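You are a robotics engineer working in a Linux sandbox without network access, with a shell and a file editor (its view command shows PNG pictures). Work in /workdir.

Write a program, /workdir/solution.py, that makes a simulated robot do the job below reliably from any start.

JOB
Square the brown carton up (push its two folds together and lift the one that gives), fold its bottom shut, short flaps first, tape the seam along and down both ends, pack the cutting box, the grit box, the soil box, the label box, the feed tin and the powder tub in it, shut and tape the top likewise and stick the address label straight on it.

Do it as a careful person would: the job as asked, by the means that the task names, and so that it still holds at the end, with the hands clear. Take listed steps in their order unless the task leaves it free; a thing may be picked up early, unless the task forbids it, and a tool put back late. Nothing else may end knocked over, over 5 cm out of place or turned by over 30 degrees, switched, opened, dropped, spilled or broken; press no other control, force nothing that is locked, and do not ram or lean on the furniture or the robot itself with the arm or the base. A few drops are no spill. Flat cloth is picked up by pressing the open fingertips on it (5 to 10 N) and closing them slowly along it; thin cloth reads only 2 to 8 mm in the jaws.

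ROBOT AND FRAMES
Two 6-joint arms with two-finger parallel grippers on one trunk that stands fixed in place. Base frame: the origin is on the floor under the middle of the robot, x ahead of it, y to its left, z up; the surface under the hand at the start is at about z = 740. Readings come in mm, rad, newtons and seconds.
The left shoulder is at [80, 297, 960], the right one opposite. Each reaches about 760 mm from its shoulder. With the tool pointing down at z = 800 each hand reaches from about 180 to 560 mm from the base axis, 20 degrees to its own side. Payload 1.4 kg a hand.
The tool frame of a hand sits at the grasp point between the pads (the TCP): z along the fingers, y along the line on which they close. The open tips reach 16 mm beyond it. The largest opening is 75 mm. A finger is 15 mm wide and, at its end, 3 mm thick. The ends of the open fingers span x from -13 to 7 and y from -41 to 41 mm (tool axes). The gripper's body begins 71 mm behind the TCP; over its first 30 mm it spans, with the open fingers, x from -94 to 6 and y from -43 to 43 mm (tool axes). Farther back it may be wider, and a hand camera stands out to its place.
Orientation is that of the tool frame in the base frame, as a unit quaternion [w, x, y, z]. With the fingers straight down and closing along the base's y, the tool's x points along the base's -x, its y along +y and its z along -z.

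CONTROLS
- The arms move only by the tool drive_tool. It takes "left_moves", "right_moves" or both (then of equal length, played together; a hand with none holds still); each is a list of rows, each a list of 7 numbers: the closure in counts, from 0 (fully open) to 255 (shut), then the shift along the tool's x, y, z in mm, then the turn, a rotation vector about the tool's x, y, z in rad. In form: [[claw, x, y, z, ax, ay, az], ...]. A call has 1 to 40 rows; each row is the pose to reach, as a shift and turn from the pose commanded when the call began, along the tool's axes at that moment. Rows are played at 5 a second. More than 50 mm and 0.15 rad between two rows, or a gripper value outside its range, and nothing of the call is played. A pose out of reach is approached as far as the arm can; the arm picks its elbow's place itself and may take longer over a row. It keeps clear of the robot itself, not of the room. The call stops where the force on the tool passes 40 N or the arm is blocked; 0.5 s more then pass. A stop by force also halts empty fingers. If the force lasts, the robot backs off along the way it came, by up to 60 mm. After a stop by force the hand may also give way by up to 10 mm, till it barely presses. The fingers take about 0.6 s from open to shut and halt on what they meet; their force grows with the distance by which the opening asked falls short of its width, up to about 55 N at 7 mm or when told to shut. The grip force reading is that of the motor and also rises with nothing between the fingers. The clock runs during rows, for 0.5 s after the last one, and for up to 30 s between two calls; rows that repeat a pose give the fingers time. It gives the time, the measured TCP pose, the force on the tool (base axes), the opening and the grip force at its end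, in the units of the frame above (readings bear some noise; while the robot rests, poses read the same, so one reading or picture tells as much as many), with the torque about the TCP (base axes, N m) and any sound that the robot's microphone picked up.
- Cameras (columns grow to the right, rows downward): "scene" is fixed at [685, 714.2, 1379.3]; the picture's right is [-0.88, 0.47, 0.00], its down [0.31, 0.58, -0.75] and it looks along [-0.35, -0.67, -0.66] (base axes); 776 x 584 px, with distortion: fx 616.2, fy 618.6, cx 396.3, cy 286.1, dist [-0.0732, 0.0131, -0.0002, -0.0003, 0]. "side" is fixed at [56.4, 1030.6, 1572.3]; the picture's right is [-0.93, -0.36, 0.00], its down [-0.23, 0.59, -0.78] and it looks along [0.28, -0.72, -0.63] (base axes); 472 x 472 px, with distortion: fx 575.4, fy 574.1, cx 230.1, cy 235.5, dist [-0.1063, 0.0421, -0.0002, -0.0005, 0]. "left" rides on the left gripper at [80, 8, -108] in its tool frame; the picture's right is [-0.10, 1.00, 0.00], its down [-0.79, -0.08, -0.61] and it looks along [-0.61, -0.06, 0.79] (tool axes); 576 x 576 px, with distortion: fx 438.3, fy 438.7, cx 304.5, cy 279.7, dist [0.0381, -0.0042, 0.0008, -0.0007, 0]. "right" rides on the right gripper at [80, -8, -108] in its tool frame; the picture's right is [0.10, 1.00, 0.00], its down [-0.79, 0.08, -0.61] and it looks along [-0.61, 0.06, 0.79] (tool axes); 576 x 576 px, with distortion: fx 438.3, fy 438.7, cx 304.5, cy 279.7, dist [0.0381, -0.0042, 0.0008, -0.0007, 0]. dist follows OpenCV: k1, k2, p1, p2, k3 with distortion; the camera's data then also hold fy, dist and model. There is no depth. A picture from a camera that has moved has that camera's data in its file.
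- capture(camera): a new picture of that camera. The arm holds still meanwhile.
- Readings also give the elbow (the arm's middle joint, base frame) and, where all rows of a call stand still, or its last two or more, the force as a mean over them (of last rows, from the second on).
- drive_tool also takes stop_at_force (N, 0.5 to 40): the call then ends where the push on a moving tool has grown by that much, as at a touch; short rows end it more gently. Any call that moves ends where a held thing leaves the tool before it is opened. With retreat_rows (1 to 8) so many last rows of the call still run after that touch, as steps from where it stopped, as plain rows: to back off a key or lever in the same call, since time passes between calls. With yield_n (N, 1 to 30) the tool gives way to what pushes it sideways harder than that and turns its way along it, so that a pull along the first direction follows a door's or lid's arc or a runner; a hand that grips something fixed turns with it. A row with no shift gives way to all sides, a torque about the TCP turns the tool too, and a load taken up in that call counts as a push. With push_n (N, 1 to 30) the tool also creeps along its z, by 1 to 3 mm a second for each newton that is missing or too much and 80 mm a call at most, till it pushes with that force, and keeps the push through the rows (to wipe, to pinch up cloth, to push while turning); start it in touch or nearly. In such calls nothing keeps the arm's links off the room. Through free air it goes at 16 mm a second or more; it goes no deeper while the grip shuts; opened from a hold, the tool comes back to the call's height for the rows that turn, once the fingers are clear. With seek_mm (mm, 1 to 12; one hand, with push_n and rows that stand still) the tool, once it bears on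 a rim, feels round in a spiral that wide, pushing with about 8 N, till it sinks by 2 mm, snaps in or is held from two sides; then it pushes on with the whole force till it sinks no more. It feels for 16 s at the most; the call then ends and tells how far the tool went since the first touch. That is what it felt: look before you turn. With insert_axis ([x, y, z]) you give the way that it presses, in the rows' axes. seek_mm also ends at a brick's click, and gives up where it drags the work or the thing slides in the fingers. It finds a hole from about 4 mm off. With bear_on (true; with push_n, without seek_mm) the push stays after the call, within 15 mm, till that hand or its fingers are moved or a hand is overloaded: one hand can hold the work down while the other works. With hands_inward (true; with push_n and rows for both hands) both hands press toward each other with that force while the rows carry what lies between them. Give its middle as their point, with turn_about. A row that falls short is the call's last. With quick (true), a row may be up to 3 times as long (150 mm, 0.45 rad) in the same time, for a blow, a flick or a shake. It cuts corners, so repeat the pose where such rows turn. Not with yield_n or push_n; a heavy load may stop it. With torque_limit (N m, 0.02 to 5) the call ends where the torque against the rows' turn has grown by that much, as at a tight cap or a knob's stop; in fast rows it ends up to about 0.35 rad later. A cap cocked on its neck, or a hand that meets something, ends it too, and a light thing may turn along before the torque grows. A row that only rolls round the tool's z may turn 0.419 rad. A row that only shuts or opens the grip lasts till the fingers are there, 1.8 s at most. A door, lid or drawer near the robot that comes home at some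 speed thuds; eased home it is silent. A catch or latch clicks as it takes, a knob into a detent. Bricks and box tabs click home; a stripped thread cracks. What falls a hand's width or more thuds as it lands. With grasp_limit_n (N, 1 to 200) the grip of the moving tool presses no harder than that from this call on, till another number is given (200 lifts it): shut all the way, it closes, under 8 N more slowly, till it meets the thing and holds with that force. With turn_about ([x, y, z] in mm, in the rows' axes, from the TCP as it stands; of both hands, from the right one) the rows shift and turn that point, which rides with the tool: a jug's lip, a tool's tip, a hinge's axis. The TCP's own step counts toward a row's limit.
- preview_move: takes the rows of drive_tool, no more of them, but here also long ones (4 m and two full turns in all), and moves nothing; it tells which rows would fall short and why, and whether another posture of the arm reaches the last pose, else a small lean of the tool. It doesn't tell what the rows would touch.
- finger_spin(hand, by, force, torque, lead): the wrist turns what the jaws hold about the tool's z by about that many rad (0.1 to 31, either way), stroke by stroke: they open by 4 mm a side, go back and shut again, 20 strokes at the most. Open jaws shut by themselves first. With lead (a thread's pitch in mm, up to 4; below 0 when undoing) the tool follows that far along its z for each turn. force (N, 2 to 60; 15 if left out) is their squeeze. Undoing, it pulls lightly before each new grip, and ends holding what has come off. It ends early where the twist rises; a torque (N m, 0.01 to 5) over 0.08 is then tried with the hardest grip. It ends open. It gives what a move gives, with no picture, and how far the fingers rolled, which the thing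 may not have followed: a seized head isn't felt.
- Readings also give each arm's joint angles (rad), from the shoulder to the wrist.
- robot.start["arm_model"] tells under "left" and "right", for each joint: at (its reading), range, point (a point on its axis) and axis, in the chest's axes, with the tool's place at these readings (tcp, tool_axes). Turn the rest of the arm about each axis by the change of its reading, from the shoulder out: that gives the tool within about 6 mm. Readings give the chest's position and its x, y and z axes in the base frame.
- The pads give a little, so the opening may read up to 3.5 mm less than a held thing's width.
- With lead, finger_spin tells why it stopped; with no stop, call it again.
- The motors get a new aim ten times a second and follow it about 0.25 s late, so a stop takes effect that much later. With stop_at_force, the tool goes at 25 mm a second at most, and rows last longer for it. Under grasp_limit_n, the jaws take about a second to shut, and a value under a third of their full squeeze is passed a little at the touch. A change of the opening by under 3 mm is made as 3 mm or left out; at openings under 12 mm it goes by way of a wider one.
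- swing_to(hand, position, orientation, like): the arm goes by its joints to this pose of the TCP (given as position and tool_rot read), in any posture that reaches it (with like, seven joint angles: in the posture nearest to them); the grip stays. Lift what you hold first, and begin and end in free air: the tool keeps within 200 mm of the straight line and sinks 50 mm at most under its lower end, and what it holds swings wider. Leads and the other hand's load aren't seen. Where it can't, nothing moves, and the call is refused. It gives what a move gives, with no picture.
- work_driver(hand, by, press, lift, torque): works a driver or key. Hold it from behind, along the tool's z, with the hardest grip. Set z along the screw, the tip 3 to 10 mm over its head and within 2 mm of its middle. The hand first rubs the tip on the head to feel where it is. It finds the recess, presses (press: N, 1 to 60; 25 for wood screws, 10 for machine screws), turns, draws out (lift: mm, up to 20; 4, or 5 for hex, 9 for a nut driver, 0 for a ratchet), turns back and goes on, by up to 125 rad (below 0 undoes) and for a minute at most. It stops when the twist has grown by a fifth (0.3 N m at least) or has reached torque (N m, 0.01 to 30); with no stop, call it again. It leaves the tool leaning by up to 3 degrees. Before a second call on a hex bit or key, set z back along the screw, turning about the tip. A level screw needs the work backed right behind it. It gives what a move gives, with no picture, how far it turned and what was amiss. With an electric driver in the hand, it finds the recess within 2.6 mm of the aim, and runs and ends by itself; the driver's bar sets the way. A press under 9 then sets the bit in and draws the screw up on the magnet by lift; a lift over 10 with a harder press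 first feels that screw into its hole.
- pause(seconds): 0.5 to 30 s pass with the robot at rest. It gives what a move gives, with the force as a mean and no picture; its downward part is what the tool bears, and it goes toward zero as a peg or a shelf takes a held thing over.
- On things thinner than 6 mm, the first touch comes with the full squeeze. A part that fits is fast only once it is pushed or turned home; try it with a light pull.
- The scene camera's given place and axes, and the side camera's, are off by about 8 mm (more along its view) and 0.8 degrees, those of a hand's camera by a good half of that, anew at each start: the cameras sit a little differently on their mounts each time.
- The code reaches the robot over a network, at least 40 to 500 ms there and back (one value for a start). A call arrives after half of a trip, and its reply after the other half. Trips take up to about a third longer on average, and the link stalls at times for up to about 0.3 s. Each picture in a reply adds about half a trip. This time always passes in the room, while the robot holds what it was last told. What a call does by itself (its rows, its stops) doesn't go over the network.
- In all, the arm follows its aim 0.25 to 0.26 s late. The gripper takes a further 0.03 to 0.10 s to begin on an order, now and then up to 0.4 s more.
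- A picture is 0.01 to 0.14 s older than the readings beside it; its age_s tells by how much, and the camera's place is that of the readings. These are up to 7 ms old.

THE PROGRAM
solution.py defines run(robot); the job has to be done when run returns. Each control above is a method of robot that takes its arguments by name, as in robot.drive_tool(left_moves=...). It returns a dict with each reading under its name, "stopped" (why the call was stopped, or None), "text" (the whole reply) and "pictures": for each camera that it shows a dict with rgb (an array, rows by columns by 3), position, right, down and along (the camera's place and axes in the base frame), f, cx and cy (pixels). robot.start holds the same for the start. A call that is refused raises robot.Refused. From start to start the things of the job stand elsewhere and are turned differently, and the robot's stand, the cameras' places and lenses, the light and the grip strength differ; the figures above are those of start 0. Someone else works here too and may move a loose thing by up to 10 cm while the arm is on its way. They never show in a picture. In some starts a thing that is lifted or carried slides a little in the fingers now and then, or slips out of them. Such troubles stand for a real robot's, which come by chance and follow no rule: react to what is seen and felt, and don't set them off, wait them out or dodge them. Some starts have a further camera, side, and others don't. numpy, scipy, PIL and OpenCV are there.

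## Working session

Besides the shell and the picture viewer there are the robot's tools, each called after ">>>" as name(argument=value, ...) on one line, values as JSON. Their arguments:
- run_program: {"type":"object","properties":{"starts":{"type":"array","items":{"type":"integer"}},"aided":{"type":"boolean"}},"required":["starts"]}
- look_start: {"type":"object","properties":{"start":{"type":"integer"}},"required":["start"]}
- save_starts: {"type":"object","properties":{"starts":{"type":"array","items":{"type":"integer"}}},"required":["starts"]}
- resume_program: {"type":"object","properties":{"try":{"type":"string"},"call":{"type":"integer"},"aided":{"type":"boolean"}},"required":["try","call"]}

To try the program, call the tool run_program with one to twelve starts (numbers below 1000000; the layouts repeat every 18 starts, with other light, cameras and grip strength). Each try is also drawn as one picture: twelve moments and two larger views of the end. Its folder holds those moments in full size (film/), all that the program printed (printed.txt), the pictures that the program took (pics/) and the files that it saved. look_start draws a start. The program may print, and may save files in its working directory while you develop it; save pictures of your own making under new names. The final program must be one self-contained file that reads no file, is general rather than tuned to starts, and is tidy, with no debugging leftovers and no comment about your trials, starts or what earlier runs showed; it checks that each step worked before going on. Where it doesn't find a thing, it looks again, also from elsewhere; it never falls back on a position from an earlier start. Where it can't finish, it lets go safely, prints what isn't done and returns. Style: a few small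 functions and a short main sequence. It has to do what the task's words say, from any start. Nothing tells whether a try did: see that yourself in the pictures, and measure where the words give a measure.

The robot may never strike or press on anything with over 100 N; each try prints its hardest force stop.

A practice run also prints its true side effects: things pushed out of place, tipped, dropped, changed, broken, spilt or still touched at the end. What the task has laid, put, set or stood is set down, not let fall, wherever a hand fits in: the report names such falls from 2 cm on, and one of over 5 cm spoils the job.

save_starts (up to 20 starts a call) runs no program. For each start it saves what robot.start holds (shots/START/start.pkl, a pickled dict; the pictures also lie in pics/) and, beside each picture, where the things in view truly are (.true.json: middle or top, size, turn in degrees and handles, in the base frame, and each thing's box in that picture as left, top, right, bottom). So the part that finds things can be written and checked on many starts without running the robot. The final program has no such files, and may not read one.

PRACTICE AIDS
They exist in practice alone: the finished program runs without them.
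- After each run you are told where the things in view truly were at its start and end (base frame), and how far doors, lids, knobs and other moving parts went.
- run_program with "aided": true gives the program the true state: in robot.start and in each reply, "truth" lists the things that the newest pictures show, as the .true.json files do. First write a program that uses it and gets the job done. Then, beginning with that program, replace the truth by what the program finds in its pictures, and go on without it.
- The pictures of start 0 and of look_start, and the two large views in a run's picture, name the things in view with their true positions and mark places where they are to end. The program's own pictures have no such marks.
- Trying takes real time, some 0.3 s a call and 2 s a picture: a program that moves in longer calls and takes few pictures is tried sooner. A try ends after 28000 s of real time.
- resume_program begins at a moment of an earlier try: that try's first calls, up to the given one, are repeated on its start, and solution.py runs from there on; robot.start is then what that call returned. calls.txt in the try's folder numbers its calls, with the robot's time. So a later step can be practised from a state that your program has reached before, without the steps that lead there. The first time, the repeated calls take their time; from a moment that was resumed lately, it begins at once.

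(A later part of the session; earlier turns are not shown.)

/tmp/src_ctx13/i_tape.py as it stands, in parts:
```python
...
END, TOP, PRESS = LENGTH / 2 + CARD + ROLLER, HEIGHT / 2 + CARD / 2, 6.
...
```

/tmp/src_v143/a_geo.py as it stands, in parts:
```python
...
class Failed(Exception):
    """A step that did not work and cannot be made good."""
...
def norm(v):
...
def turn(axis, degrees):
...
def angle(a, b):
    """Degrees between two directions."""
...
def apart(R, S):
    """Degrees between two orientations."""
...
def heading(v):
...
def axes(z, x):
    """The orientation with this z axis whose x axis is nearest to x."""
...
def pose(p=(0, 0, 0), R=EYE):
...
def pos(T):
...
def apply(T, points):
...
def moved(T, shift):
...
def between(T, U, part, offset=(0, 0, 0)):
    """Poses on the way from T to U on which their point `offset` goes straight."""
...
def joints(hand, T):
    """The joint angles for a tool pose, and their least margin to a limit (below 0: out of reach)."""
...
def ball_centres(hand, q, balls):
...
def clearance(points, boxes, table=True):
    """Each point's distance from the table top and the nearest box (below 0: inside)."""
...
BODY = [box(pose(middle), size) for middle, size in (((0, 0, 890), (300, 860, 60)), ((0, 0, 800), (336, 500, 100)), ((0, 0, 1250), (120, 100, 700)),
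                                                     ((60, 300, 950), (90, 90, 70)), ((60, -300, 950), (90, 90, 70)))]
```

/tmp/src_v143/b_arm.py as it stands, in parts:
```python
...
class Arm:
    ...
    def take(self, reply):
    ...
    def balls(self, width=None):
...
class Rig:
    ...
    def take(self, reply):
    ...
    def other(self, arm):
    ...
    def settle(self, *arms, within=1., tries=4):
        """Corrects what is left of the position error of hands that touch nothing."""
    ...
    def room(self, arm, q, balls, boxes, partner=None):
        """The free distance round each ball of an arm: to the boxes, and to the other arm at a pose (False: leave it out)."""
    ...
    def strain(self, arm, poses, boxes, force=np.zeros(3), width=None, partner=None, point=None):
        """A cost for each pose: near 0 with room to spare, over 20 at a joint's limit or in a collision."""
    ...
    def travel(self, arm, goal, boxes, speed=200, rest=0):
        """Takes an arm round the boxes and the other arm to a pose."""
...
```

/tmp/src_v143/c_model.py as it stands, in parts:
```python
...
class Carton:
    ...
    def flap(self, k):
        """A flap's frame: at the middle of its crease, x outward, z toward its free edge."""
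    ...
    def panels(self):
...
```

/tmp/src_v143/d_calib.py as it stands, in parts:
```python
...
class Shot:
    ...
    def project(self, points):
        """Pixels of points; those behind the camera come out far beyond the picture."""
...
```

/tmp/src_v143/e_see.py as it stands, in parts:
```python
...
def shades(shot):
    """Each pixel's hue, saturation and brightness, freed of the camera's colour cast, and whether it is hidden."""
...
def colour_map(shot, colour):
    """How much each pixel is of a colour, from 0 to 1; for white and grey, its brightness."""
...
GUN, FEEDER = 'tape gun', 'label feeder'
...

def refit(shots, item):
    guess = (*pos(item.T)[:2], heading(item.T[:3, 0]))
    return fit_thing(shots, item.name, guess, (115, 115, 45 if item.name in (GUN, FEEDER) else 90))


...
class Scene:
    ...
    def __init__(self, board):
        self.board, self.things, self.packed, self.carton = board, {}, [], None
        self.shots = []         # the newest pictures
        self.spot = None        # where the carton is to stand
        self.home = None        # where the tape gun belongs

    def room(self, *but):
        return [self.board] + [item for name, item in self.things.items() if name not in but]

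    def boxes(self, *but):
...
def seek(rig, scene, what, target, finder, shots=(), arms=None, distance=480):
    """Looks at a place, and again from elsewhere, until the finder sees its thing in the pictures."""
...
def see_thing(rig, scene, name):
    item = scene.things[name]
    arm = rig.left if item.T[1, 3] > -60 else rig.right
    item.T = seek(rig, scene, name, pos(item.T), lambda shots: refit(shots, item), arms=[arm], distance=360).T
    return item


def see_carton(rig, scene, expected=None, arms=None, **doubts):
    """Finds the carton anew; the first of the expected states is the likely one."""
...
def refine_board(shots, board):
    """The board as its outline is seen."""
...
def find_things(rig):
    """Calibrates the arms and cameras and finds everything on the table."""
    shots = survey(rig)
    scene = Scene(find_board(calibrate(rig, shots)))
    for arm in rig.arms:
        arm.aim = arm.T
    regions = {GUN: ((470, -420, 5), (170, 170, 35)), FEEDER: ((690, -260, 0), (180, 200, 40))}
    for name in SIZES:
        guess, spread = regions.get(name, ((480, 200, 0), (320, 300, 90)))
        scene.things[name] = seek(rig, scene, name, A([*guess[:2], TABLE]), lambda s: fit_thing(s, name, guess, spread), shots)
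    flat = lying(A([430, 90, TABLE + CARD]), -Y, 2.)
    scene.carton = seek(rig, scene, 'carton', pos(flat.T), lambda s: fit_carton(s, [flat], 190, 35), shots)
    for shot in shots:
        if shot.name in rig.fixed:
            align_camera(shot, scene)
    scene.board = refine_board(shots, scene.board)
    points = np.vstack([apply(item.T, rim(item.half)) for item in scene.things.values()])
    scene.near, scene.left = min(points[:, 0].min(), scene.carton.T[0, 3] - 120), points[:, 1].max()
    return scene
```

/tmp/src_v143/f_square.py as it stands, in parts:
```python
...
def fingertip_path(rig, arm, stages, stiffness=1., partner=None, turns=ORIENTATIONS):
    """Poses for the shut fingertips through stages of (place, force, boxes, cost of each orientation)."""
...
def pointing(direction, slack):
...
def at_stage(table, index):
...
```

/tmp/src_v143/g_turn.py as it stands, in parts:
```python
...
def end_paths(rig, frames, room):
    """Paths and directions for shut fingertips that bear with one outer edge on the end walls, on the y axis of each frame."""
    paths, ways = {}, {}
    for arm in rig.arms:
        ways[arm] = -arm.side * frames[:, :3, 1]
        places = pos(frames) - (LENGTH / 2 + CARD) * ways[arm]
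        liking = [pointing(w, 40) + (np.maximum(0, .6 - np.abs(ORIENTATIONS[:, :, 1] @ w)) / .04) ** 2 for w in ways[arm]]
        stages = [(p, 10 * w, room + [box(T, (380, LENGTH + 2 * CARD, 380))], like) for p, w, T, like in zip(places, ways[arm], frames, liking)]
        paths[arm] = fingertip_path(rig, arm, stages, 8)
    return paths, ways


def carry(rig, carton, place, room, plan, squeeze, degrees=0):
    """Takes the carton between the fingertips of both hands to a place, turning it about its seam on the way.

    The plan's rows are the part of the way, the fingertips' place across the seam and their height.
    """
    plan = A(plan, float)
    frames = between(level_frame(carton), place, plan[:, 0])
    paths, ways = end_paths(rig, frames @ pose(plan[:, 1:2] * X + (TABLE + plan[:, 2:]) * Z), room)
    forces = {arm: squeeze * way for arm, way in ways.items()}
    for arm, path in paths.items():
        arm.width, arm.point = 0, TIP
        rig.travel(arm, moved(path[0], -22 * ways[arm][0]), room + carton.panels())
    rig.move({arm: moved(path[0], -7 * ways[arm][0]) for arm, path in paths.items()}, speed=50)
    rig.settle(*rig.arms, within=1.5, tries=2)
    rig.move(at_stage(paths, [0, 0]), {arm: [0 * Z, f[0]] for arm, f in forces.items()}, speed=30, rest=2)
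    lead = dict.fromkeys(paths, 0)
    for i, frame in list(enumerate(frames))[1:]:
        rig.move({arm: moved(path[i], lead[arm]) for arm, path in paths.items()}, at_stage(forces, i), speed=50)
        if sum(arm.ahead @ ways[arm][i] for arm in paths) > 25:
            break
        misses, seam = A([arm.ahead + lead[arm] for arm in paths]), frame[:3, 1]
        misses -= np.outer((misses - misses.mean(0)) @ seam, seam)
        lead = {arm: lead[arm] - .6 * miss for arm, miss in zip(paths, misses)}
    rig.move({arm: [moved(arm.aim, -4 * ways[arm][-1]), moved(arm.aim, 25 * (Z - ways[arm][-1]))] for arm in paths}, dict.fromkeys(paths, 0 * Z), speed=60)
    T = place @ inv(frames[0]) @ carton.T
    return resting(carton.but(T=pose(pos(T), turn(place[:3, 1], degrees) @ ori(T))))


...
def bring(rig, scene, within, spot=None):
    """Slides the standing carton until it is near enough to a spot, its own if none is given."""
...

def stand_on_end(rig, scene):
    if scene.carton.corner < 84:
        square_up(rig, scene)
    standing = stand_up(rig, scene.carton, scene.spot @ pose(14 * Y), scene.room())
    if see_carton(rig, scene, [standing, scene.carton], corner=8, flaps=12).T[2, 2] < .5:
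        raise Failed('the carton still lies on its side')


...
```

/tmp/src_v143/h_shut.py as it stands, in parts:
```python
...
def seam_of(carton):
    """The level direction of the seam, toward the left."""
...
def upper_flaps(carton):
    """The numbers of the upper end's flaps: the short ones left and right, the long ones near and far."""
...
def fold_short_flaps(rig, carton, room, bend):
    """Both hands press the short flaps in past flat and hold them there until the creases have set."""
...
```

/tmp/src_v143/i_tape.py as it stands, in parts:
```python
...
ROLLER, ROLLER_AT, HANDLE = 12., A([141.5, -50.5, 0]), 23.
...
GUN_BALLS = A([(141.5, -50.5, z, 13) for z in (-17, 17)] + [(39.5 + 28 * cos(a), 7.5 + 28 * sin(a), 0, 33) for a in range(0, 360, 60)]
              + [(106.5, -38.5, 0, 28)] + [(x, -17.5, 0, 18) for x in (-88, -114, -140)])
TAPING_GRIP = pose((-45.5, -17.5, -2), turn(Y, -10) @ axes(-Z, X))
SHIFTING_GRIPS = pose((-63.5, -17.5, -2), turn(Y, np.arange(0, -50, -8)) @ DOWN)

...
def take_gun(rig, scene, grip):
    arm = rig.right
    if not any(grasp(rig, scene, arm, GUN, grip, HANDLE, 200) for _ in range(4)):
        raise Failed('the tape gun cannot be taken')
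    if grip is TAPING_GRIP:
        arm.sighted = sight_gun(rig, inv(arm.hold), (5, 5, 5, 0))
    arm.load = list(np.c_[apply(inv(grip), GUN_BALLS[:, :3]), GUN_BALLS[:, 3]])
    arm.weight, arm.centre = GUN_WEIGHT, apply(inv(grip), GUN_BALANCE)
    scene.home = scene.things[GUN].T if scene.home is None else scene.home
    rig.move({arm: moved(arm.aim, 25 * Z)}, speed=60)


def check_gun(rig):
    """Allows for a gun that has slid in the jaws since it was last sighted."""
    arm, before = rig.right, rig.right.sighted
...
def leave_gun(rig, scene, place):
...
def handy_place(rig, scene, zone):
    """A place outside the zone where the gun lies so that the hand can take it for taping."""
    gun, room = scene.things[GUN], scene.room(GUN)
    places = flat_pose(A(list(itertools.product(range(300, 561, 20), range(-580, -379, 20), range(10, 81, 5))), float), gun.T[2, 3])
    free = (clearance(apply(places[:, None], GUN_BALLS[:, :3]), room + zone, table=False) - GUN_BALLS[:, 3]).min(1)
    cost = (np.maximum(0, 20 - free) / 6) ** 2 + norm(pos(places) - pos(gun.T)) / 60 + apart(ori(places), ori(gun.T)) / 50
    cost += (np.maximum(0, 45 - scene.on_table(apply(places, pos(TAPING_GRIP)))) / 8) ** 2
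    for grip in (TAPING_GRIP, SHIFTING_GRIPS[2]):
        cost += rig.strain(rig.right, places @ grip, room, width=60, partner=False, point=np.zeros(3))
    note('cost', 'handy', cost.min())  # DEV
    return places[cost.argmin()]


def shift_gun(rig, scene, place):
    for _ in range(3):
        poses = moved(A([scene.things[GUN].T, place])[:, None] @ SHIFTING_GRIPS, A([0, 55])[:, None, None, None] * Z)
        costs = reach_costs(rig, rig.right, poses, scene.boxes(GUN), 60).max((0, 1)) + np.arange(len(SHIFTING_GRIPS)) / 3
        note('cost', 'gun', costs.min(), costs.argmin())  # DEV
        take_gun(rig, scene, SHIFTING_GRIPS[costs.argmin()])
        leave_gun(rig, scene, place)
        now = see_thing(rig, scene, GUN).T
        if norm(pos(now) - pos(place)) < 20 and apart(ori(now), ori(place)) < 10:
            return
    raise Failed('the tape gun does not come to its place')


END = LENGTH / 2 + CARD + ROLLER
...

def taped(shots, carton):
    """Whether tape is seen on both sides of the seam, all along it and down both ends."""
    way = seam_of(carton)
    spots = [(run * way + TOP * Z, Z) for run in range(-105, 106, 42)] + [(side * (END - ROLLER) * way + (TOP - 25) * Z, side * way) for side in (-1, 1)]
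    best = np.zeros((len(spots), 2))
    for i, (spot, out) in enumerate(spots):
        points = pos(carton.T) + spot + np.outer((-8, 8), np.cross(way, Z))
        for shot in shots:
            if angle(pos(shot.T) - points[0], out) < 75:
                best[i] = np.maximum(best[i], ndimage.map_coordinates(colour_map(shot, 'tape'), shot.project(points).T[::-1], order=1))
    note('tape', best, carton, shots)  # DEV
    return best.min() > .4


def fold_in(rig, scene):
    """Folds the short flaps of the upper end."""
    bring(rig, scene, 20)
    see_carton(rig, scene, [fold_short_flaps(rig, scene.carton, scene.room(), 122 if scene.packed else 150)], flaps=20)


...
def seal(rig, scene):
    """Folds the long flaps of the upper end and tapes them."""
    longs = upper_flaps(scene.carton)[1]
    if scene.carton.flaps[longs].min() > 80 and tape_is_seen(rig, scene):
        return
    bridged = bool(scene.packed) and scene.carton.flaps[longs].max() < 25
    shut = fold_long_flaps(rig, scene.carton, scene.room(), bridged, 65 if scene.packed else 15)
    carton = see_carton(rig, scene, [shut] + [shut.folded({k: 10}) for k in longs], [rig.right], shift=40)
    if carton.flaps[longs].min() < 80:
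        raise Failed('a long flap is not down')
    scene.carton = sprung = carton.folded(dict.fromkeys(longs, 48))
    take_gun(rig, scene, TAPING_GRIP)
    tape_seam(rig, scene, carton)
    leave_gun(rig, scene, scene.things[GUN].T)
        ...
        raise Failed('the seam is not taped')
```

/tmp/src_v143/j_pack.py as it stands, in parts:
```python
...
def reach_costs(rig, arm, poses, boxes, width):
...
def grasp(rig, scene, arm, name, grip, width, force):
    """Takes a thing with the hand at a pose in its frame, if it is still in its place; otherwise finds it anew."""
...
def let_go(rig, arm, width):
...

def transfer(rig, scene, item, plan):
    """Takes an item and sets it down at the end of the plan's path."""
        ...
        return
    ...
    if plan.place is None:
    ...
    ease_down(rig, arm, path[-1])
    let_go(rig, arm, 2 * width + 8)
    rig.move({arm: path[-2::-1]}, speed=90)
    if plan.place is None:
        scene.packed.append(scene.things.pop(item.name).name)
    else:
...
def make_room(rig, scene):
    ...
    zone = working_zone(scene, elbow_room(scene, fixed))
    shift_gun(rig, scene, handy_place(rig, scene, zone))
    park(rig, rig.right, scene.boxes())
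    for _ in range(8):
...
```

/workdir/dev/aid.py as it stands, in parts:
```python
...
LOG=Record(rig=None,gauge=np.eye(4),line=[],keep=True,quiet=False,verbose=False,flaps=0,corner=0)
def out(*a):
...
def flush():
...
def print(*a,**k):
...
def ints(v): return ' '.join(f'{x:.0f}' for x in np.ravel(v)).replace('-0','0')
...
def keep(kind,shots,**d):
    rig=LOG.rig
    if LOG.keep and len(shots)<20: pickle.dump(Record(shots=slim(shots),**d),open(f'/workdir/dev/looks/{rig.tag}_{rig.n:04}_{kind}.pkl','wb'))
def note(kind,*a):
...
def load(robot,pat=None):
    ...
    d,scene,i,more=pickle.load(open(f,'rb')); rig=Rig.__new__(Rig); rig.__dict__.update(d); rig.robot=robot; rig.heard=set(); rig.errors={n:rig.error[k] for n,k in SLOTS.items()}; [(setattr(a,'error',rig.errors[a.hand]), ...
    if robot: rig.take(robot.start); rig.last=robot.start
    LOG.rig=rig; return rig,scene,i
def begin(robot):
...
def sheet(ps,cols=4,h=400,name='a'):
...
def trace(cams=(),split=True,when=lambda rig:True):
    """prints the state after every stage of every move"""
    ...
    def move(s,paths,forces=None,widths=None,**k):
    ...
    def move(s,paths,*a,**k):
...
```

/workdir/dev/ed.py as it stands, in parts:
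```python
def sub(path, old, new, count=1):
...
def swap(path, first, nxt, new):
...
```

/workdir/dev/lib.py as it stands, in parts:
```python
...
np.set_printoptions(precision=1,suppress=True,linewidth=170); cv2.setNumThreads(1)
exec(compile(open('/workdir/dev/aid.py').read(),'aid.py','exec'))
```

```bash
cd /workdir; sed -n '/^FINGER/,$p' src/a_geo.py; f=$(grep -l '=== 17-' /tmp/logs143/*); sed -n '/^5 turn_over/,/^6 pack/p' $f | cut -c1-330; rm -f dev/log* pics/a.png; cat > dev/exp.py <<'E'
from lib import *
def run(robot):
    rig,scene,i=begin(robot)
    _call=Rig.call
    def call(s,name,**k):
        r=_call(s,name,**k)
        if 'out of reach' in r['text']:
            out([l for l in r['text'].split('\n') if 'out of reach' in l][0][:300]); a=s.left; b=a.balls()
            for T in (a.T,a.aim):
                q=joints('left',T)[0]; c=ball_centres('left',q,b); room=clearance(c,BODY,False)-b[:,4]; k=room.argmin(); out('  ',ints(pos(T)),ints(np.degrees(q)),'ball',b[k],ints(c[k]),ints(room[k]))
        return r
    Rig.call=call
    try: STEPS[i](rig,scene)
    except Failed as e: out('FAILED',e)
    flush()
E
```

```text
FINGER = ((14.5, -8, 3), (0, -17, 6), (-20, -30, 9), (-35, -48, 15), (-52, -75, 24))    # z, least x, thickness
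JOINTS = ((Z, (60, 0, 960)), (Y, (20, 0, 0)), (Y, (0, 0, 264)), (Y, (245, 0, 60)), (Z, (74, 0, 0)), (X, (0, 0, 0)))
LOW = A([-2.5, -1.536, .3, -1.536, -1.536, -2.059])
HIGH = A([2.5, 2.059, 3.054, 1.536, 1.536, 2.059])
STIFFNESS = A([80, 80, 80, 10, 10, 10.])                  # of the motors, N m / rad
FLEX = np.radians([.05, .05, .03, .35, 1.4, .6])          # behind the motors, rad / N m
GIVE = FLEX / 2                                           # the same under a load on the tool
FRICTION = np.radians([.27, .57, .55, .45, .48, .39])     # how far a joint trails its command
MASSES = ((1, (0, 0, 132), 1.4), (2, (122, 0, 55), 1.), (3, (40, 0, 20), .45), (4, (0, 0, 0), .4), (5, (70, 0, 0), .7))


def links(hand, q):
    """The frames of the six links and of the tool."""
    T, frames = pose(300 * SIDE[hand] * Y), []
    for (axis, offset), a in zip(JOINTS, np.moveaxis(q - [0, 0, np.pi / 2, 0, 0, 0], -1, 0)):
        T = T @ pose(offset, rot(a[..., None] * axis))
        frames.append(T)
    return frames + [T @ pose((166.3, 0, -44), FORWARD)]


def joints(hand, T):
    """The joint angles for a tool pose, and their least margin to a limit (below 0: out of reach)."""
    x, y, z = np.moveaxis(apply(T, (-44, 0, -166.3)) - (60, 300 * SIDE[hand], 960), -1, 0)
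    swivel = np.arctan2(y, x)
    R = rot(-swivel[..., None] * Z) @ ori(T) @ FORWARD.T
    pitch = np.arctan2(-R[..., 2, 0], R[..., 0, 0])
    out, up, fore = np.hypot(x, y) - 20 - 74 * np.cos(pitch), z + 74 * np.sin(pitch), np.hypot(245, 60)
    bend = np.arccos(np.clip((out ** 2 + up ** 2 - 264 ** 2 - fore ** 2) / (2 * 264 * fore), -1, 1))
    shoulder = np.arctan2(out, up) - np.arctan2(fore * np.sin(bend), 264 + fore * np.cos(bend))
    elbow = bend + np.arctan2(60, 245)
    q = np.stack([swivel, shoulder, elbow, (pitch - shoulder - elbow + 1.5 * np.pi) % (2 * np.pi) - np.pi,
                  np.arcsin(np.clip(R[..., 1, 0], -1, 1)), np.arctan2(-R[..., 1, 2], R[..., 1, 1])], -1)
    return q, np.minimum(np.minimum(q - LOW, HIGH - q).min(-1), (264 + fore - np.hypot(out, up)) / 100)


def torques(frames, point, force):
    """The joint torques (N m) of a force that acts at a point."""
    return np.stack([(times(ori(T), axis) * np.cross(point - pos(T), force)).sum(-1) / 1000
                     for T, (axis, _) in zip(frames, JOINTS)], -1)


def sag(frames):
    """How far the joints bend under the arm's own weight."""
    return FLEX * sum(torques(frames, apply(frames[k], centre), -9.81 * mass * Z) * (np.arange(6) <= k)
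                      for k, centre, mass in MASSES)


def hull(hand, width):
    """Balls that outline an arm, as rows of link, x, y, z and radius."""
    balls = [(1, 0, 0, z, 42) for z in (130, 200, 264)] + [(2, x, 0, 60, 38) for x in (60, 120, 180, 245)]
    balls += [(3, 40, 0, 45, 35), (3, 74, 0, 58, 38), (4, 0, 0, 0, 34), (4, 45, 0, 0, 34),
              (6, 80, 8 * SIDE[hand], -108, 21), (6, 52, 0, -115, 9), (6, 36, 0, -117, 9), (6, 20, 0, -120, 9)]
    balls += [(6, x, y, -80, 10) for x in (-84, -58, -30, -4) for y in (-33, 0, 33)]
    balls += [(6, x, side * (width / 2 + 22), -66, 9) for x in (-85, -58, -30, -3) for side in (-1, 1)]
    for z, back, thick in FINGER:
        balls += [(6, x, side * (width + thick) / 2, z, thick / 2) for side in (-1, 1)
                  for x in np.linspace(back + thick / 2, 6 - thick / 2, 2 if z > -10 else 3)]
    return A(balls, float)


def ball_centres(hand, q, balls):
    frames = np.stack(links(hand, q), -3)
    return apply(frames[..., balls[:, 0].astype(int), :, :], balls[:, 1:4])


def clearance(points, boxes, table=True):
    """Each point's distance from the table top and the nearest box (below 0: inside)."""
    flat = points.reshape(-1, 3).astype(np.float32)
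    least = flat[:, 2] - np.float32(TABLE if table else 0)
    for b in boxes:
        d = np.abs(ori(b.T).T.astype(np.float32) @ (flat - pos(b.T).astype(np.float32)).T) - b.half[:, None].astype(np.float32)
        least = np.minimum(least, np.sqrt((np.maximum(d, 0) ** 2).sum(0)) + np.minimum(d.max(0), 0))
    return least.reshape(points.shape[:-1])


def spread_orientations():
    k = np.arange(260)
    z = times(turn(Z, 137.508 * k), np.stack([np.sqrt(1 - (k / 130 - .996) ** 2), 0 * k, k / 130 - .996], -1))
    z = z[(z[:, 2] < .2) & (z[:, 0] > -.45)]
    return (axes(z, X + Z + .01 * Y)[:, None] @ turn(Z, np.arange(0, 360, 18))).reshape(-1, 3, 3)


ORIENTATIONS = spread_orientations()
BODY = [box(pose(middle), size) for middle, size in (((0, 0, 890), (300, 860, 60)), ((0, 0, 800), (336, 500, 100)), ((0, 0, 1250), (120, 100, 700)),
                                                     ((60, 300, 950), (90, 90, 70)), ((60, -300, 950), (90, 90, 70)))]
5 turn_over @256
    tip:9 c276 tip:8 tip:4 <277 left hand the arm would meet the robot's body> <280 left hand the arm would meet the robot's body> <283 left hand the arm would meet the robot's body>
  c294 at 475 -10 h104 k92 f[90 90 91 90 1 1 6 1] | guess -73 -50 -36 r95 | seen 2 1 0 r0 k0 q78/4
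  c312 at 395 -66 h141 k92 f[90 90 91 90 1 1 6 1] | guess 7 6 -36 r90 | seen 1 1 0 r0 k-0 q75/4
    tip:8 tip:5 <313 left hand the arm would meet the robot's body> <316 left hand the arm would meet the robot's body> <319 left hand the arm would meet the robot's body>
  c334 at 372 -90 h141 k92 f[90 90 91 90 1 1 6 1] | guess 30 30 -36 r90 | seen 1 0 0 r0 k-0 q76/4
    tip:29 tip:4 c351(404 -52 h139 k92 f1 1 6 1)
Trouble: the carton does not come upright
    c359
6 pack @360
```

>>> resume_program(try="143_start17", call=256, aided=true)

```text
start 17: the program ran to its end; ended at 627 s after 60 calls; force stops 0; side effects: none; picture: runs/146_start17/film.png
truly, at the start (base frame, mm): brown carton middle [415.0, 95.0, 742.0], turned -90.0 degrees; cutting box middle [236.0, 433.0, 760.0], turned -103.0 degrees; brown carton inside top [370.0, 96.0, 828.0], turned -90.0 degrees; grit box middle [309.0, 307.0, 759.0], turned -97.0 degrees; soil box middle [366.0, 438.0, 760.0], turned 56.0 degrees; label box middle [417.0, 323.0, 752.0], turned 128.0 degrees; feed tin middle [512.0, 347.0, 759.0], turned -120.0 degrees; powder tub middle [513.0, 461.0, 760.0], turned 161.0 degrees; address label middle [667.0, -128.0, 815.0], turned -83.0 degrees; brown carton front bottom flap middle [321.0, 96.0, 742.0], turned to 0.0 degrees (shut 90.0, open 0.0); brown carton back bottom flap middle [320.0, -74.0, 752.0], turned to 0.0 degrees (shut 90.0, open 0.0); brown carton left bottom flap middle [325.0, 131.0, 749.0], turned to 0.0 degrees (shut 90.0, open 0.0); brown carton back wall middle [414.0, -74.0, 752.0], turned to 178.0 degrees (shut 90.0, open 0.0); brown carton left wall middle [415.0, 131.0, 749.0], turned to 2.0 degrees (shut 90.0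, open 0.0); brown carton front top flap middle [509.0, 95.0, 742.0], turned to 0.0 degrees (shut 90.0, open 0.0); brown carton back top flap middle [508.0, -75.0, 752.0], turned to 0.0 degrees (shut 90.0, open 0.0)
truly, at the end (base frame, mm): brown carton middle [466.0, 7.0, 792.0], turned -39.0 degrees; cutting box middle [236.0, 433.0, 760.0], turned -103.0 degrees; brown carton inside top [411.0, -60.0, 748.0], turned -39.0 degrees; grit box middle [309.0, 307.0, 759.0], turned -97.0 degrees; soil box middle [366.0, 438.0, 760.0], turned 56.0 degrees; label box middle [417.0, 323.0, 752.0], turned 128.0 degrees; feed tin middle [512.0, 347.0, 759.0], turned -120.0 degrees; powder tub middle [513.0, 461.0, 760.0], turned 161.0 degrees; address label middle [667.0, -128.0, 815.0], turned -83.0 degrees; brown carton left top flap middle [315.0, 18.0, 882.0], turned to 1.4 degrees (shut 90.0, open 0.0); brown carton back top flap middle [352.0, -123.0, 886.0], turned to 1.0 degrees (shut 90.0, open 0.0); brown carton front top flap middle [466.0, 7.0, 886.0], turned to 0.5 degrees (shut 90.0, open 0.0); brown carton left wall middle [314.0, 19.0, 792.0], turned to 92.1 degrees (shut 90.0, open 0.0); brown carton back wall middle [351.0, -124.0, 792.0], turned to 87.9 degrees (shut 90.0, open 0.0); brown carton right top flap middle [503.0, -135.0, 882.0], turned to 0.1 degrees (shut 90.0, open 0.0); brown carton left bottom flap middle [347.0, -10.0, 746.0], turned to 89.9 degrees (shut 90.0, open 0.0)
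truly, parts that move: brown carton front bottom flap turns from 90 (shut) to 0 (open) degrees: 0 at the start, 0 to 90.3 on the way, 90.2 at the end; brown carton back bottom flap turns from 90 (shut) to 0 (open) degrees: 0 at the start, 0 to 90.4 on the way, 90.2 at the end; brown carton left bottom flap turns from 90 (shut) to 0 (open) degrees: 0 at the start, 0 to 94 on the way, 89.9 at the end; brown carton back wall turns from 90 (shut) to 0 (open) degrees: 178 at the start, 87.9 to 178 on the way, 87.9 at the end; brown carton left wall turns from 90 (shut) to 0 (open) degrees: 2 at the start, 2 to 92.1 on the way, 92.1 at the end; brown carton front top flap turns from 90 (shut) to 0 (open) degrees: 0 at the start, 0 to 0.7 on the way, 0.5 at the end; brown carton back top flap turns from 90 (shut) to 0 (open) degrees: 0 at the start, 0 to 1 on the way, 1 at the end; brown carton right wall turns from 90 (shut) to 0 (open) degrees: 92.1 at the start, 92.1 to 92.1 on the way, 92.1 at the end
```

```bash
cd /workdir; cat dev/log* | cut -c1-300 | head -50
```

```text
=== load 17-677_5_256_511.80_288.9_491.1.pkl 512.50_288.9_491.2
    tip:9 c276(406 -57 h139 k92) tip:7 <277 left hand the arm would meet the robot's body>
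left hand out of reach, approached as far as the arm can: row 30 (row 30: the arm would meet the robot's body; short by 16.0 mm and 0.0 rad)
   260 18 812 -46 25 166 -64 -3 -103 ball [   6.   80.    8. -108.   21.] 148 26 887 -23
   260 19 799 -46 32 165 -70 -3 -103 ball [   6.   80.    8. -108.   21.] 149 27 874 -22
    <280 left hand the arm would meet the robot's body>
left hand out of reach, approached as far as the arm can: row 1 (row 1: the arm would meet the robot's body; short by 11.0 mm and 0.017 rad)
   260 18 811 -46 25 166 -64 -3 -103 ball [   6.   80.    8. -108.   21.] 148 27 886 -23
   271 9 799 -46 31 162 -67 -3 -103 ball [  2. 245.   0.  60.  38.] 171 185 933 -13
    <283 left hand the arm would meet the robot's body>
left hand out of reach, approached as far as the arm can: row 1 (row 1: the arm would meet the robot's body; short by 5.0 mm and 0.0 rad)
   259 18 810 -46 26 165 -64 -3 -103 ball [   6.   80.    8. -108.   21.] 148 26 886 -23
   277 4 799 -46 31 160 -65 -3 -103 ball [  2. 245.   0.  60.  38.] 177 181 933 -8
  c297 at 419 -41 h134 k92 f[90 90 91 90 0 1 2 1] | guess -17 -19 -36 r90 | seen 2 1 0 r0 k0 q83/4
    <298 left hand the arm would meet the robot's body>
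left hand out of reach, approached as far as the arm can: row 8 (row 8: the arm would meet the robot's body; short by 6.0 mm and 0.0 rad)
   278 52 804 -36 27 167 -66 -10 -97 ball [  2. 245.   0.  60.  38.] 172 219 943 -6
   281 48 798 -36 32 166 -70 -11 -97 ball [  2. 245.   0.  60.  38.] 175 216 933 -10
    c316
```

```bash
cd /workdir; cat src/k_label.py; cat > dev/t21.py <<'E'
from lib import *
import lib
for pat in ('17-677_5_*','01-1839_5_*','07-7001_4_*','00-7086_5_*'):
    rig,scene,i=load(None,pat); row=[]
    for off in (0,10,20,30):
        lie=scene.spot@pose(off*X); plan=A(RIGHTING,float); frames=between(lie,scene.spot,plan[:,0])@pose(plan[:,1:2]*X+(TABLE+plan[:,2:])*Z)
        for back in (0,14,22):
            arm=rig.left; ways=-arm.side*frames[:,:3,1]; places=pos(frames)-(LENGTH/2+CARD)*ways
            liking=[pointing(w,40)+(np.maximum(0,.6-np.abs(ORIENTATIONS[:,:,1]@w))/.04)**2 for w in ways]
            st=[(p,10*w,scene.room()+[box(T,(380,LENGTH+2*CARD,380))],like) for p,w,T,like in zip(places,ways,frames,liking)]
            st=[(st[0][0]-back*ways[0],.01*ways[0],*st[0][2:])]+st
            c=[]; lib.note=lambda k,*a:c.append(a[1]); fingertip_path(rig,arm,st,8); row.append(f'{c[0]:.0f}')
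        row.append('|')
    print(pat,ints(pos(scene.spot)),ints(heading(scene.spot[:3,1])),*row)
E
cd dev; python3 t21.py
```

```text
# ---------------------------------------------------------------- the address label
# Its frame lies in its middle: x from the end that juts out of the feeder along its length, z up.

BITE = (13 - LABEL[0] / 2) * X
PICKING = A([(-35, 0, 0), (0, 0, 0), (0, 0, 8), (-12, 0, 30), (-40, 0, 60), (-70, 0, 90)], float)
LAYING = A([(10, 60, 14), (9, 38, 14), (2, 22, 22), (-3, 14, 26)], float)       # run, rise and the hand's pitch


def label_grip(pitch, slant):
    """The hand's pose in the label's frame, with one finger over and one under its free end."""
    return placed(BITE, turn(Z, slant) @ turn(Y, pitch) @ axes(X, Y), TIP)


def picking_path(rig, scene):
    """The hand's poses that pinch the label and draw it off the feeder, and their slant to it."""
    ways = A(list(itertools.product(range(20, 41, 3), range(-24, 25, 6))), float)
    label = scene.things[FEEDER].T @ LABEL_AT
    paths, body = label @ pose(PICKING)[:, None] @ label_grip(*ways.T), box(label @ pose((30, 0, -40)), (110, 120, 75))
    costs = reach_costs(rig, rig.right, paths, scene.room(FEEDER) + [body], 30).max(0) + norm((ways - (25, 0)) / (8, 10)) ** 2
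    note('cost', 'pick', costs.min(), ways[costs.argmin()])  # DEV
    return paths[:, costs.argmin()], ways[costs.argmin(), 1]


def label_place(frame):
    """Where the label belongs on a carton that stands at a level frame: along the middle of the far long flap."""
    return frame @ pose((FLAP / 2, 0, TABLE + HEIGHT + CARD), turn(Z, 90.))


def laying_path(place, slant):
    """The hand's poses that let the label's drooping end touch first and then lower the rest."""
    return place[..., None, :, :] @ pose(LAYING[:, :1] * X + LAYING[:, 1:2] * Z) @ label_grip(LAYING[:, 2], slant)


def labelling_spot(rig, scene):
    """A place for the carton that is clear of the hand at the feeder and handy for laying the label."""
    path, slant = picking_path(rig, scene)
    spots = A(list(itertools.product(range(340, 461, 15), range(-30, 121, 15), range(92, 114, 7))), float)
    frames, balls = flat_pose(spots - (0, 0, 90), 0), rig.right.balls(30)
    hand = apply(inv(frames)[:, None, None], ball_centres('right', joints('right', path)[0], balls))
    free = (clearance(hand, [box(pose(TABLE * Z), (180, 250, 210))], table=False) - balls[:, 4]).min((1, 2))
    cost = reach_costs(rig, rig.right, laying_path(label_place(frames), slant), scene.room(), 0).max(1) + (np.maximum(0, 25 - free) / 6) ** 2
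    cost += crowding(frames, rim(A([90, 160])), scene.room(), 25) + (np.maximum(0, 95 - scene.on_table(pos(frames))) / 8) ** 2
    cost += norm((spots - (390, 20, 100)) / (50, 60, 15)) ** 2
    note('cost', 'lay', cost.min(), spots[cost.argmin()])  # DEV
    return frames[cost.argmin()]


def take_label(rig, scene):
    arm = rig.right
    see_thing(rig, scene, FEEDER)
    path, slant = picking_path(rig, scene)
    arm.width, arm.point = 30, TIP
    rig.travel(arm, path[0], scene.boxes())
    rig.settle(arm)
    rig.move({arm: path[1]}, speed=40)
    rig.settle(arm, tries=2)
    rig.move({arm: path[2]}, widths={arm: 0}, rest=4)
    rig.move({arm: path[3:]}, speed=50)
    arm.load, arm.least = [(0, 0, 60, 40), (0, 0, 95, 40)], -9
    return slant


def label_in_hand(rig, scene, slant):
    """How the label lies in the fingers, against how it should."""
    due = rig.right.T @ inv(label_grip(0., slant))

    def finder(shots):
        numbers, quality = fit(shots, lambda n: [outline('white', due @ placed(BITE, turn(Y, n[:, 3]), BITE) @ flat_pose(n, 0), LABEL, 5)],
                               (0, 0, 0, 11), (12, 20, 14, 14), (1, 1, 1, 1), (7, 4, 2.5, 1.6), (6, 12, 8, 8))
        note('label', numbers, quality, shots)  # DEV
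        return Record(T=flat_pose(numbers, 0)) if quality > .2 else None
    return seek(rig, scene, 'address label', pos(due), finder, arms=[rig.left], distance=330).T


def dab(rig, arm, R, points, stay=False):
    """Presses the fingertips on each of the points."""
    path = placed(np.repeat(points, 3, 0) + np.tile([8, 0, 8], len(points))[:, None] * Z, R, TIP)
    forces = np.tile([0, -7, 0], len(points))[:, None] * Z
    rig.move({arm: path[:len(path) - stay]}, {arm: forces[:len(path) - stay]}, speed=60)


def stick_label(rig, scene, slant):
    """Lays the label down; the left hand presses it on while the right lets go."""
    left, right = rig.arms
    place, boxes = label_place(level_frame(scene.carton)), scene.boxes()
    rig.travel(right, laying_path(place, slant)[0], boxes, speed=120)
    rig.settle(right)
    path = laying_path(place @ inv(label_in_hand(rig, scene, slant)), slant)
    right.load = []
    for T in path:
        rig.move({right: T}, speed=30)
        rig.settle(right, tries=2)
    spots = apply(place, np.linspace(47, -47, 7)[:, None] * X)
    turns = level_jaws(place[:3, 1], np.arange(-40, 41, 10))
    left.width, left.point = 38, TIP
    costs = sum(rig.strain(left, placed(p, turns, TIP), boxes, -7 * Z) for p in spots[[0, 3]]) + (angle(turns[:, :, 2], -Z) / 20) ** 2
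    R = turns[costs.argmin()]
    rig.travel(left, placed(spots[0] + 25 * Z, R, TIP), boxes)
    dab(rig, left, R, spots[:4], stay=True)
    rig.move({right: path[-1]}, widths={right: 8}, rest=3)
    rig.move({right: moved(path[-1], A([-25 * place[:3, 0], 35 * Z - 60 * place[:3, 0]]))}, speed=30)
    park(rig, right, boxes)
    dab(rig, left, R, spots[3:])
    rig.move({left: moved(left.aim, 50 * Z)})


def label_carton(rig, scene):
    bring(rig, scene, 15)
    stick_label(rig, scene, take_label(rig, scene))
    place = label_place(level_frame(see_carton(rig, scene, shift=40)))

    def finder(shots):
        numbers, quality = fit(shots, lambda n: [outline('white', place @ flat_pose(n, 0), LABEL, 5)], (0, 0, 0), (60, 60, 45), (1, 1, 1))
        note('label', numbers, quality, shots)  # DEV
        return Record(shift=norm(numbers[:2]), turn=abs(numbers[2])) if quality > .2 else None
    off = seek(rig, scene, 'label on the carton', pos(place), finder, arms=[rig.left], distance=330)
    if off.shift > 25 or off.turn > 6:
        print(f'The label sits {off.shift:.0f} mm and {off.turn:.0f} degrees off; it cannot be moved again.')


def put_gun_back(rig, scene):
    """Moves the carton over to where it is to be labelled and the gun to its own place."""
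    handy, scene.things[GUN].T = scene.things[GUN].T, scene.home
    scene.spot = labelling_spot(rig, scene)
    scene.things[GUN].T = handy
    bring(rig, scene, 15)
    shift_gun(rig, scene, scene.home)
17-677_5_* 402 -60 0 138 6 5 5 | 4 6 6 | 4 4 4 | 2 6 2 |
01-1839_5_* 412 -60 0 138 1 1 1 | 1 1 1 | 1 1 1 | 1 1 1 |
07-7001_4_* 412 -60 0 138 1 1 2 | 1 1 1 | 1 1 1 | 1 1 1 |
00-7086_5_* 402 -60 0 138 2 2 2 | 1 2 2 | 1 1 2 | 1 1 1 |
```

```bash
cd /workdir; cat > /tmp/e.py <<'E'
import sys; sys.path.insert(0,'/workdir/dev')
from ed import *
# wall
sub('e_see.py',"self.board, self.things, self.packed, self.carton = board, {}, [], None","self.fixtures, self.things, self.packed, self.carton = [board], {}, [], None")
sub('e_see.py',"        self.home = None        # where the tape gun belongs\n","        self.home = None        # where the tape gun belongs\n        self.handy = None       # where it lies ready for taping\n")
sub('e_see.py',"return [self.board] + [item","return self.fixtures + [item")
sub('e_see.py',"    scene.board = refine_board(shots, scene.board)\n","    wall = min(scene.things[GUN].T[1, 3] - 265, -650)       # the table ends at a wall, no nearer than this\n    scene.fixtures = [refine_board(shots, *scene.fixtures), box(pose((400, wall - 200, 1100)), (1600, 400, 1200))]\n")
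sub('e_see.py',"(115, 115, 45 if item.name in (GUN, FEEDER) else 90))","(115, 115, {GUN: 180, FEEDER: 45}.get(item.name, 90)))")
sub('e_see.py',"""    item.T = seek(rig, scene, name, pos(item.T), lambda shots: refit(shots, item), arms=[arm], distance=360).T
""","""
    def finder(shots):
        return refit(shots, item) or len(shots) > 3 and refit(shots, item, 240)
    item.T = seek(rig, scene, name, pos(item.T), finder, arms=[arm], distance=360).T
""")
sub('e_see.py',"def refit(shots, item):","def refit(shots, item, shift=115):")
sub('e_see.py',"guess, (115, 115, {GUN","guess, (shift, shift, {GUN")
# tape check
swap('i_tape.py',"def taped(","def fold_in",'''def taped(shots, carton):
    """Whether tape lies on both sides of the seam, all along it and down both ends, wherever the pictures show these."""
    way = seam_of(carton)
    spots = [(run * way + TOP * Z, Z) for run in range(-105, 106, 42)] + [(side * (END - ROLLER) * way + (TOP - 25) * Z, side * way) for side in (-1, 1)]
    best = np.full((len(spots), 2), np.nan)
    for shot in shots:
        tape = np.where(shades(shot)[3], np.nan, colour_map(shot, 'tape'))
        for i, (spot, out) in enumerate(spots):
            points = pos(carton.T) + spot + np.outer((-8, 8), np.cross(way, Z))
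            if angle(pos(shot.T) - points[0], out) < 75:
                best[i] = np.fmax(best[i], ndimage.map_coordinates(tape, shot.project(points).T[::-1], order=1, cval=np.nan))
    note('tape', np.nan_to_num(best, nan=.5), carton, shots)  # DEV
    return not (best < .4).any()


''')
# gun
sub('i_tape.py',"SHIFTING_GRIPS = pose((-63.5, -17.5, -2), turn(Y, np.arange(0, -50, -8)) @ DOWN)","SHIFTING_WAYS = A(list(itertools.product(range(-48, 33, 8), (0, 180))), float)\nSHIFTING_GRIPS = pose((-63.5, -17.5, -2), turn(Y, SHIFTING_WAYS[:, 0]) @ DOWN @ turn(Z, SHIFTING_WAYS[:, 1]))")
sub('i_tape.py','''    arm = rig.right
    if not any(grasp(rig, scene, arm, GUN, grip, HANDLE, 200) for _ in range(4)):
        raise Failed('the tape gun cannot be taken')
''','''    """Tells whether the right hand has got the gun."""
    arm = rig.right
    if not grasp(rig, scene, arm, GUN, grip, HANDLE, 200):
        return False
''')
sub('i_tape.py',"    rig.move({arm: moved(arm.aim, 25 * Z)}, speed=60)\n\n\ndef check_gun","    rig.move({arm: moved(arm.aim, 25 * Z)}, speed=60)\n    return True\n\n\ndef check_gun")
sub('i_tape.py',"(TAPING_GRIP, SHIFTING_GRIPS[2])","(TAPING_GRIP, SHIFTING_GRIPS[8])")
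swap('i_tape.py',"def shift_gun(","END = ",'''def plan_gun_shift(rig, scene, place):
    """A grip on the gun and a place as far toward the given one as that grip gets it."""
    now, room, parts = scene.things[GUN].T, scene.boxes(GUN), A([1, .75, .5, .3])
    frames, costs = between(now, place, np.r_[0, parts]), []
    for T in frames:
        poses = moved(T @ SHIFTING_GRIPS, A([0, 55])[:, None, None] * Z)
        free = (clearance(apply(T, GUN_BALLS[:, :3]), room, table=False) - GUN_BALLS[:, 3]).min()
        costs.append(reach_costs(rig, rig.right, poses, room + [box(T @ pose((40, 7, 0)), (100, 100, 44))], 60).max(0) + 30 * (free < 0))
    costs = np.maximum(costs[0], costs[1:]) + 20 * (1 - parts[:, None]) + np.abs(SHIFTING_WAYS) @ (1 / 24, 1 / 90)
    i, k = np.unravel_index(costs.argmin(), costs.shape)
    note('cost', 'gun', costs.min(), (100 * parts[i], *SHIFTING_WAYS[k]))  # DEV
    return SHIFTING_GRIPS[k], frames[i + 1]


def shift_gun(rig, scene, place, within=20):
    for _ in range(7):
        now = scene.things[GUN].T
        if norm(pos(now) - pos(place)) < within and apart(ori(now), ori(place)) < within / 2:
            return
        grip, goal = plan_gun_shift(rig, scene, place)
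        if take_gun(rig, scene, grip):
            leave_gun(rig, scene, goal)
            see_thing(rig, scene, GUN)
    raise Failed('the tape gun does not come to its place')


def draw_gun(rig, scene):
    """Takes the gun for taping, after laying it ready again if it has been moved."""
    for _ in range(4):
        shift_gun(rig, scene, scene.handy, 28)
        if take_gun(rig, scene, TAPING_GRIP):
            return
    raise Failed('the tape gun cannot be taken')


''')
sub('i_tape.py',"    take_gun(rig, scene, TAPING_GRIP)\n    tape_seam","    draw_gun(rig, scene)\n    tape_seam")
sub('j_pack.py',"    shift_gun(rig, scene, handy_place(rig, scene, zone))\n","    scene.handy = handy_place(rig, scene, zone)\n    shift_gun(rig, scene, scene.handy)\n")
sub('k_label.py',"    handy, scene.things[GUN].T = scene.things[GUN].T, scene.home\n","    now, scene.things[GUN].T = scene.things[GUN].T, scene.home\n")
sub('k_label.py',"scene.things[GUN].T = handy","scene.things[GUN].T = now")
# release
sub('j_pack.py',"def transfer(",'''def release(rig, arm, width):
    """Opens the jaws a little and draws them off; if the thing has come along, sets it down again and opens them wider."""
    at, jaws = arm.aim, arm.aim[:3, 1]
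    for play in (8, 18, 30):
        let_go(rig, arm, width + play)
        rig.move({arm: moved(at, np.outer((20, 50), Z) - 20 * jaws[2] * jaws)}, speed=70)
        if play < 30:
            rig.grip(arm, 0, grasp_limit_n=9)
            if arm.opening < 12:
                return let_go(rig, arm, 0)
            note('came along', arm.opening)  # DEV
            rig.move({arm: at}, speed=60)


def transfer(''')
sub('j_pack.py','''    let_go(rig, arm, 2 * width + 8)
    rig.move({arm: path[-2::-1]}, speed=90)
    if plan.place is None:
''','''    release(rig, arm, 2 * width)
    if plan.place is None:
        rig.move({arm: path[-3::-1]}, speed=90)
''')
# approach stage
sub('g_turn.py','''"""Paths and directions for shut fingertips that bear with one outer edge on the end walls, on the y axis of each frame."""''','''"""Paths and directions for shut fingertips that come to bear with one outer edge on the end walls, on the y axis of each frame."""''')
sub('g_turn.py',"        paths[arm] = fingertip_path(rig, arm, stages, 8)\n","        near = (places[0] - 20 * ways[arm][0], .01 * ways[arm][0], *stages[0][2:])\n        paths[arm] = fingertip_path(rig, arm, [near] + stages, 8)\n")
sub('g_turn.py',"        rig.travel(arm, moved(path[0], -22 * ways[arm][0]), room + carton.panels())\n","        rig.travel(arm, path[0], room + carton.panels())\n    paths = at_stage(paths, slice(1, None))\n")
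# twist
sub('g_turn.py',"def stand_on_end(",'''def twist(rig, carton, room, past):
    """Pinches both short flaps of the standing tube from above and twists them till its corner is past square, and back."""
    stages = [carton.but(corner=corner) for corner in np.r_[np.linspace(carton.corner, past, 4), (past + 91) / 2, 91]]
    ways = A(list(itertools.product((-30, 0, 30, 55), range(-60, 61, 10), (0, 180))), float)
    pinches, paths = pose(ways[:, :1] * Y + (FLAP - 6) * Z, turn(X, ways[:, 1]) @ axes(-Z, Y) @ turn(Z, ways[:, 2])), {}
    for arm, k in list(zip(rig.arms, upper_flaps(carton)[0])) * 2:
        arm.width, arm.point = 30, np.zeros(3)
        options, partner = A([c.flap(k) @ pinches for c in stages]), paths.get(rig.other(arm), [False] * len(stages))
        costs = [rig.strain(arm, moved(T, lift * Z), room, partner=other) for T, other in zip(options, partner) for lift in (0, 40)]
        costs = np.max(costs, 0) + norm((ways[:, :2] - (30, 0)) / (40, 35)) ** 2
        note('cost', 'twist', costs.min(), ways[costs.argmin()])  # DEV
        paths[arm] = options[:, costs.argmin()]
    for arm, path in paths.items():
        rig.travel(arm, moved(path[0], 45 * Z), room + carton.panels())
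    rig.settle(*paths, within=2, tries=2)
    rig.move(at_stage(paths, 0), speed=50)
    rig.move(at_stage(paths, 0), widths=dict.fromkeys(paths, 0), rest=3)
    rig.move(at_stage(paths, slice(1, 4)), speed=40, rest=3)
    rig.move(at_stage(paths, slice(4, None)), speed=40, rest=2)
    rig.move(at_stage(paths, -1), widths=dict.fromkeys(paths, 30), rest=1)
    rig.move({arm: moved(arm.aim, 45 * Z) for arm in paths}, speed=60)
    return stages[-1]


def true_up(rig, scene):
    """Squares the standing tube again, since one that is askew collapses under a push on its ends."""
    for past in (97, 103, 136, 136):
        carton = scene.carton
        if abs(carton.corner - 90) < 4.5 or carton.flaps.max() > 35:
            return
        see_carton(rig, scene, [twist(rig, carton, scene.room(), 136 if carton.corner < 70 else past if carton.corner < 90 else 88), carton], corner=15, flaps=8)
    raise Failed('the standing carton does not stay square')


def stand_on_end(''')
sub('i_tape.py','''    bring(rig, scene, 20)
    see_carton(rig, scene, [fold_short_flaps(rig, scene.carton, scene.room(), 122 if scene.packed else 150)], flaps=20)
''','''    true_up(rig, scene)
    bring(rig, scene, 20)
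    true_up(rig, scene)
    see_carton(rig, scene, [fold_short_flaps(rig, scene.carton, scene.room(), 122 if scene.packed else 150)], flaps=20)
''')
sub('/workdir/dev/aid.py',"    if robot: rig.take(robot.start)","    if not hasattr(scene,'fixtures'): scene.fixtures=[scene.board,box(pose((400,min(scene.home[1,3]-265 if scene.home is not None else -650,-650)-200,1100)),(1600,400,1200))]; scene.handy=scene.things[GUN].T\n    if robot: rig.take(robot.start)")
E
python3 /tmp/e.py; rm -f dev/log* pics/a.png; cat > dev/exp.py <<'E'
from lib import *
def run(robot):
    rig,scene,i=begin(robot)
    LOG.verbose=True
    trace(cams=('scene',),split=False)
    try: STEPS[i](rig,scene)
    except Failed as e: out('FAILED',e)
    flush(); sheet(rig.shots[:15],cols=5,h=220)
E
```

```text
(no output)
```

>>> resume_program(try="143_start13", call=167, aided=true)

```text
start 13: the program ran to its end; ended at 429 s after 40 calls; force stops 0; side effects: none; picture: runs/147_start13/film.png
truly, at the start (base frame, mm): brown carton middle [525.0, -135.0, 742.0], turned -90.0 degrees; cutting box middle [449.0, 236.0, 760.0], turned 109.0 degrees; brown carton inside top [480.0, -135.0, 828.0], turned -90.0 degrees; grit box middle [453.0, 90.0, 759.0], turned 177.0 degrees; soil box middle [636.0, 256.0, 760.0], turned 85.0 degrees; label box middle [370.0, 52.0, 752.0], turned -86.0 degrees; feed tin middle [598.0, 145.0, 759.0], turned -66.0 degrees; powder tub middle [729.0, 236.0, 760.0], turned 57.0 degrees; address label middle [750.0, -360.0, 815.0], turned -90.0 degrees; brown carton left bottom flap middle [435.0, -100.0, 749.0], turned to 0.0 degrees (shut 90.0, open 0.0); brown carton front bottom flap middle [431.0, -135.0, 742.0], turned to 0.0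 degrees (shut 90.0, open 0.0); brown carton back bottom flap middle [431.0, -305.0, 752.0], turned to 0.0 degrees (shut 90.0, open 0.0); brown carton left wall middle [525.0, -100.0, 749.0], turned to 2.0 degrees (shut 90.0, open 0.0); brown carton right bottom flap middle [435.0, -340.0, 745.0], turned to -0.0 degrees (shut 90.0, open 0.0); brown carton back wall middle [525.0, -305.0, 752.0], turned to 178.0 degrees (shut 90.0, open 0.0); brown carton right wall middle [525.0, -340.0, 745.0], turned to 2.0 degrees (shut 90.0, open 0.0)
truly, at the end (base frame, mm): brown carton middle [319.0, 99.0, 883.0], turned -81.0 degrees; cutting box middle [458.0, 265.0, 760.0], turned 119.0 degrees; brown carton inside top [403.0, 107.0, 932.0], turned -81.0 degrees; grit box middle [538.0, 132.0, 759.0], turned 113.0 degrees; soil box middle [636.0, 256.0, 760.0], turned 85.0 degrees; label box middle [384.0, 231.0, 752.0], turned -67.0 degrees; feed tin middle [598.0, 145.0, 759.0], turned -66.0 degrees; powder tub middle [729.0, 236.0, 760.0], turned 57.0 degrees; address label middle [750.0, -360.0, 815.0], turned -90.0 degrees; brown carton back bottom flap middle [485.0, 52.0, 980.0], turned to -1.1 degrees (shut 90.0, open 0.0); brown carton right bottom flap middle [417.0, -48.0, 963.0], turned to 1.0 degrees (shut 90.0, open 0.0); brown carton front bottom flap middle [314.0, 89.0, 976.0], turned to -1.4 degrees (shut 90.0, open 0.0); brown carton left bottom flap middle [381.0, 184.0, 985.0], turned to 8.9 degrees (shut 90.0, open 0.0); brown carton back wall middle [488.0, 61.0, 887.0], turned to 111.4 degrees (shut 90.0, open 0.0); brown carton right wall middle [421.0, -40.0, 873.0], turned to 68.6 degrees (shut 90.0, open 0.0); brown carton left wall middle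 [386.0, 200.0, 896.0], turned to 68.6 degrees (shut 90.0, open 0.0)
truly, parts that move: brown carton left bottom flap turns from 90 (shut) to 0 (open) degrees: 0 at the start, 0 to 10.3 on the way, 8.9 at the end; brown carton front bottom flap turns from 90 (shut) to 0 (open) degrees: 0 at the start, -2.3 to 0.9 on the way, -1.4 at the end; brown carton back bottom flap turns from 90 (shut) to 0 (open) degrees: 0 at the start, -1.5 to 0 on the way, -1.1 at the end; brown carton left wall turns from 90 (shut) to 0 (open) degrees: 2 at the start, 2 to 82.2 on the way, 68.6 at the end; brown carton right bottom flap turns from 90 (shut) to 0 (open) degrees: -0 at the start, -0 to 1.3 on the way, 1 at the end; brown carton back wall turns from 90 (shut) to 0 (open) degrees: 178 at the start, 97.7 to 178 on the way, 111.4 at the end; brown carton right wall turns from 90 (shut) to 0 (open) degrees: 2 at the start, 2 to 82.3 on the way, 68.6 at the end; brown carton left top flap turns from 90 (shut) to 0 (open) degrees: 1.2 at the start, 1.2 to 1.2 on the way, 1.2 at the end
```

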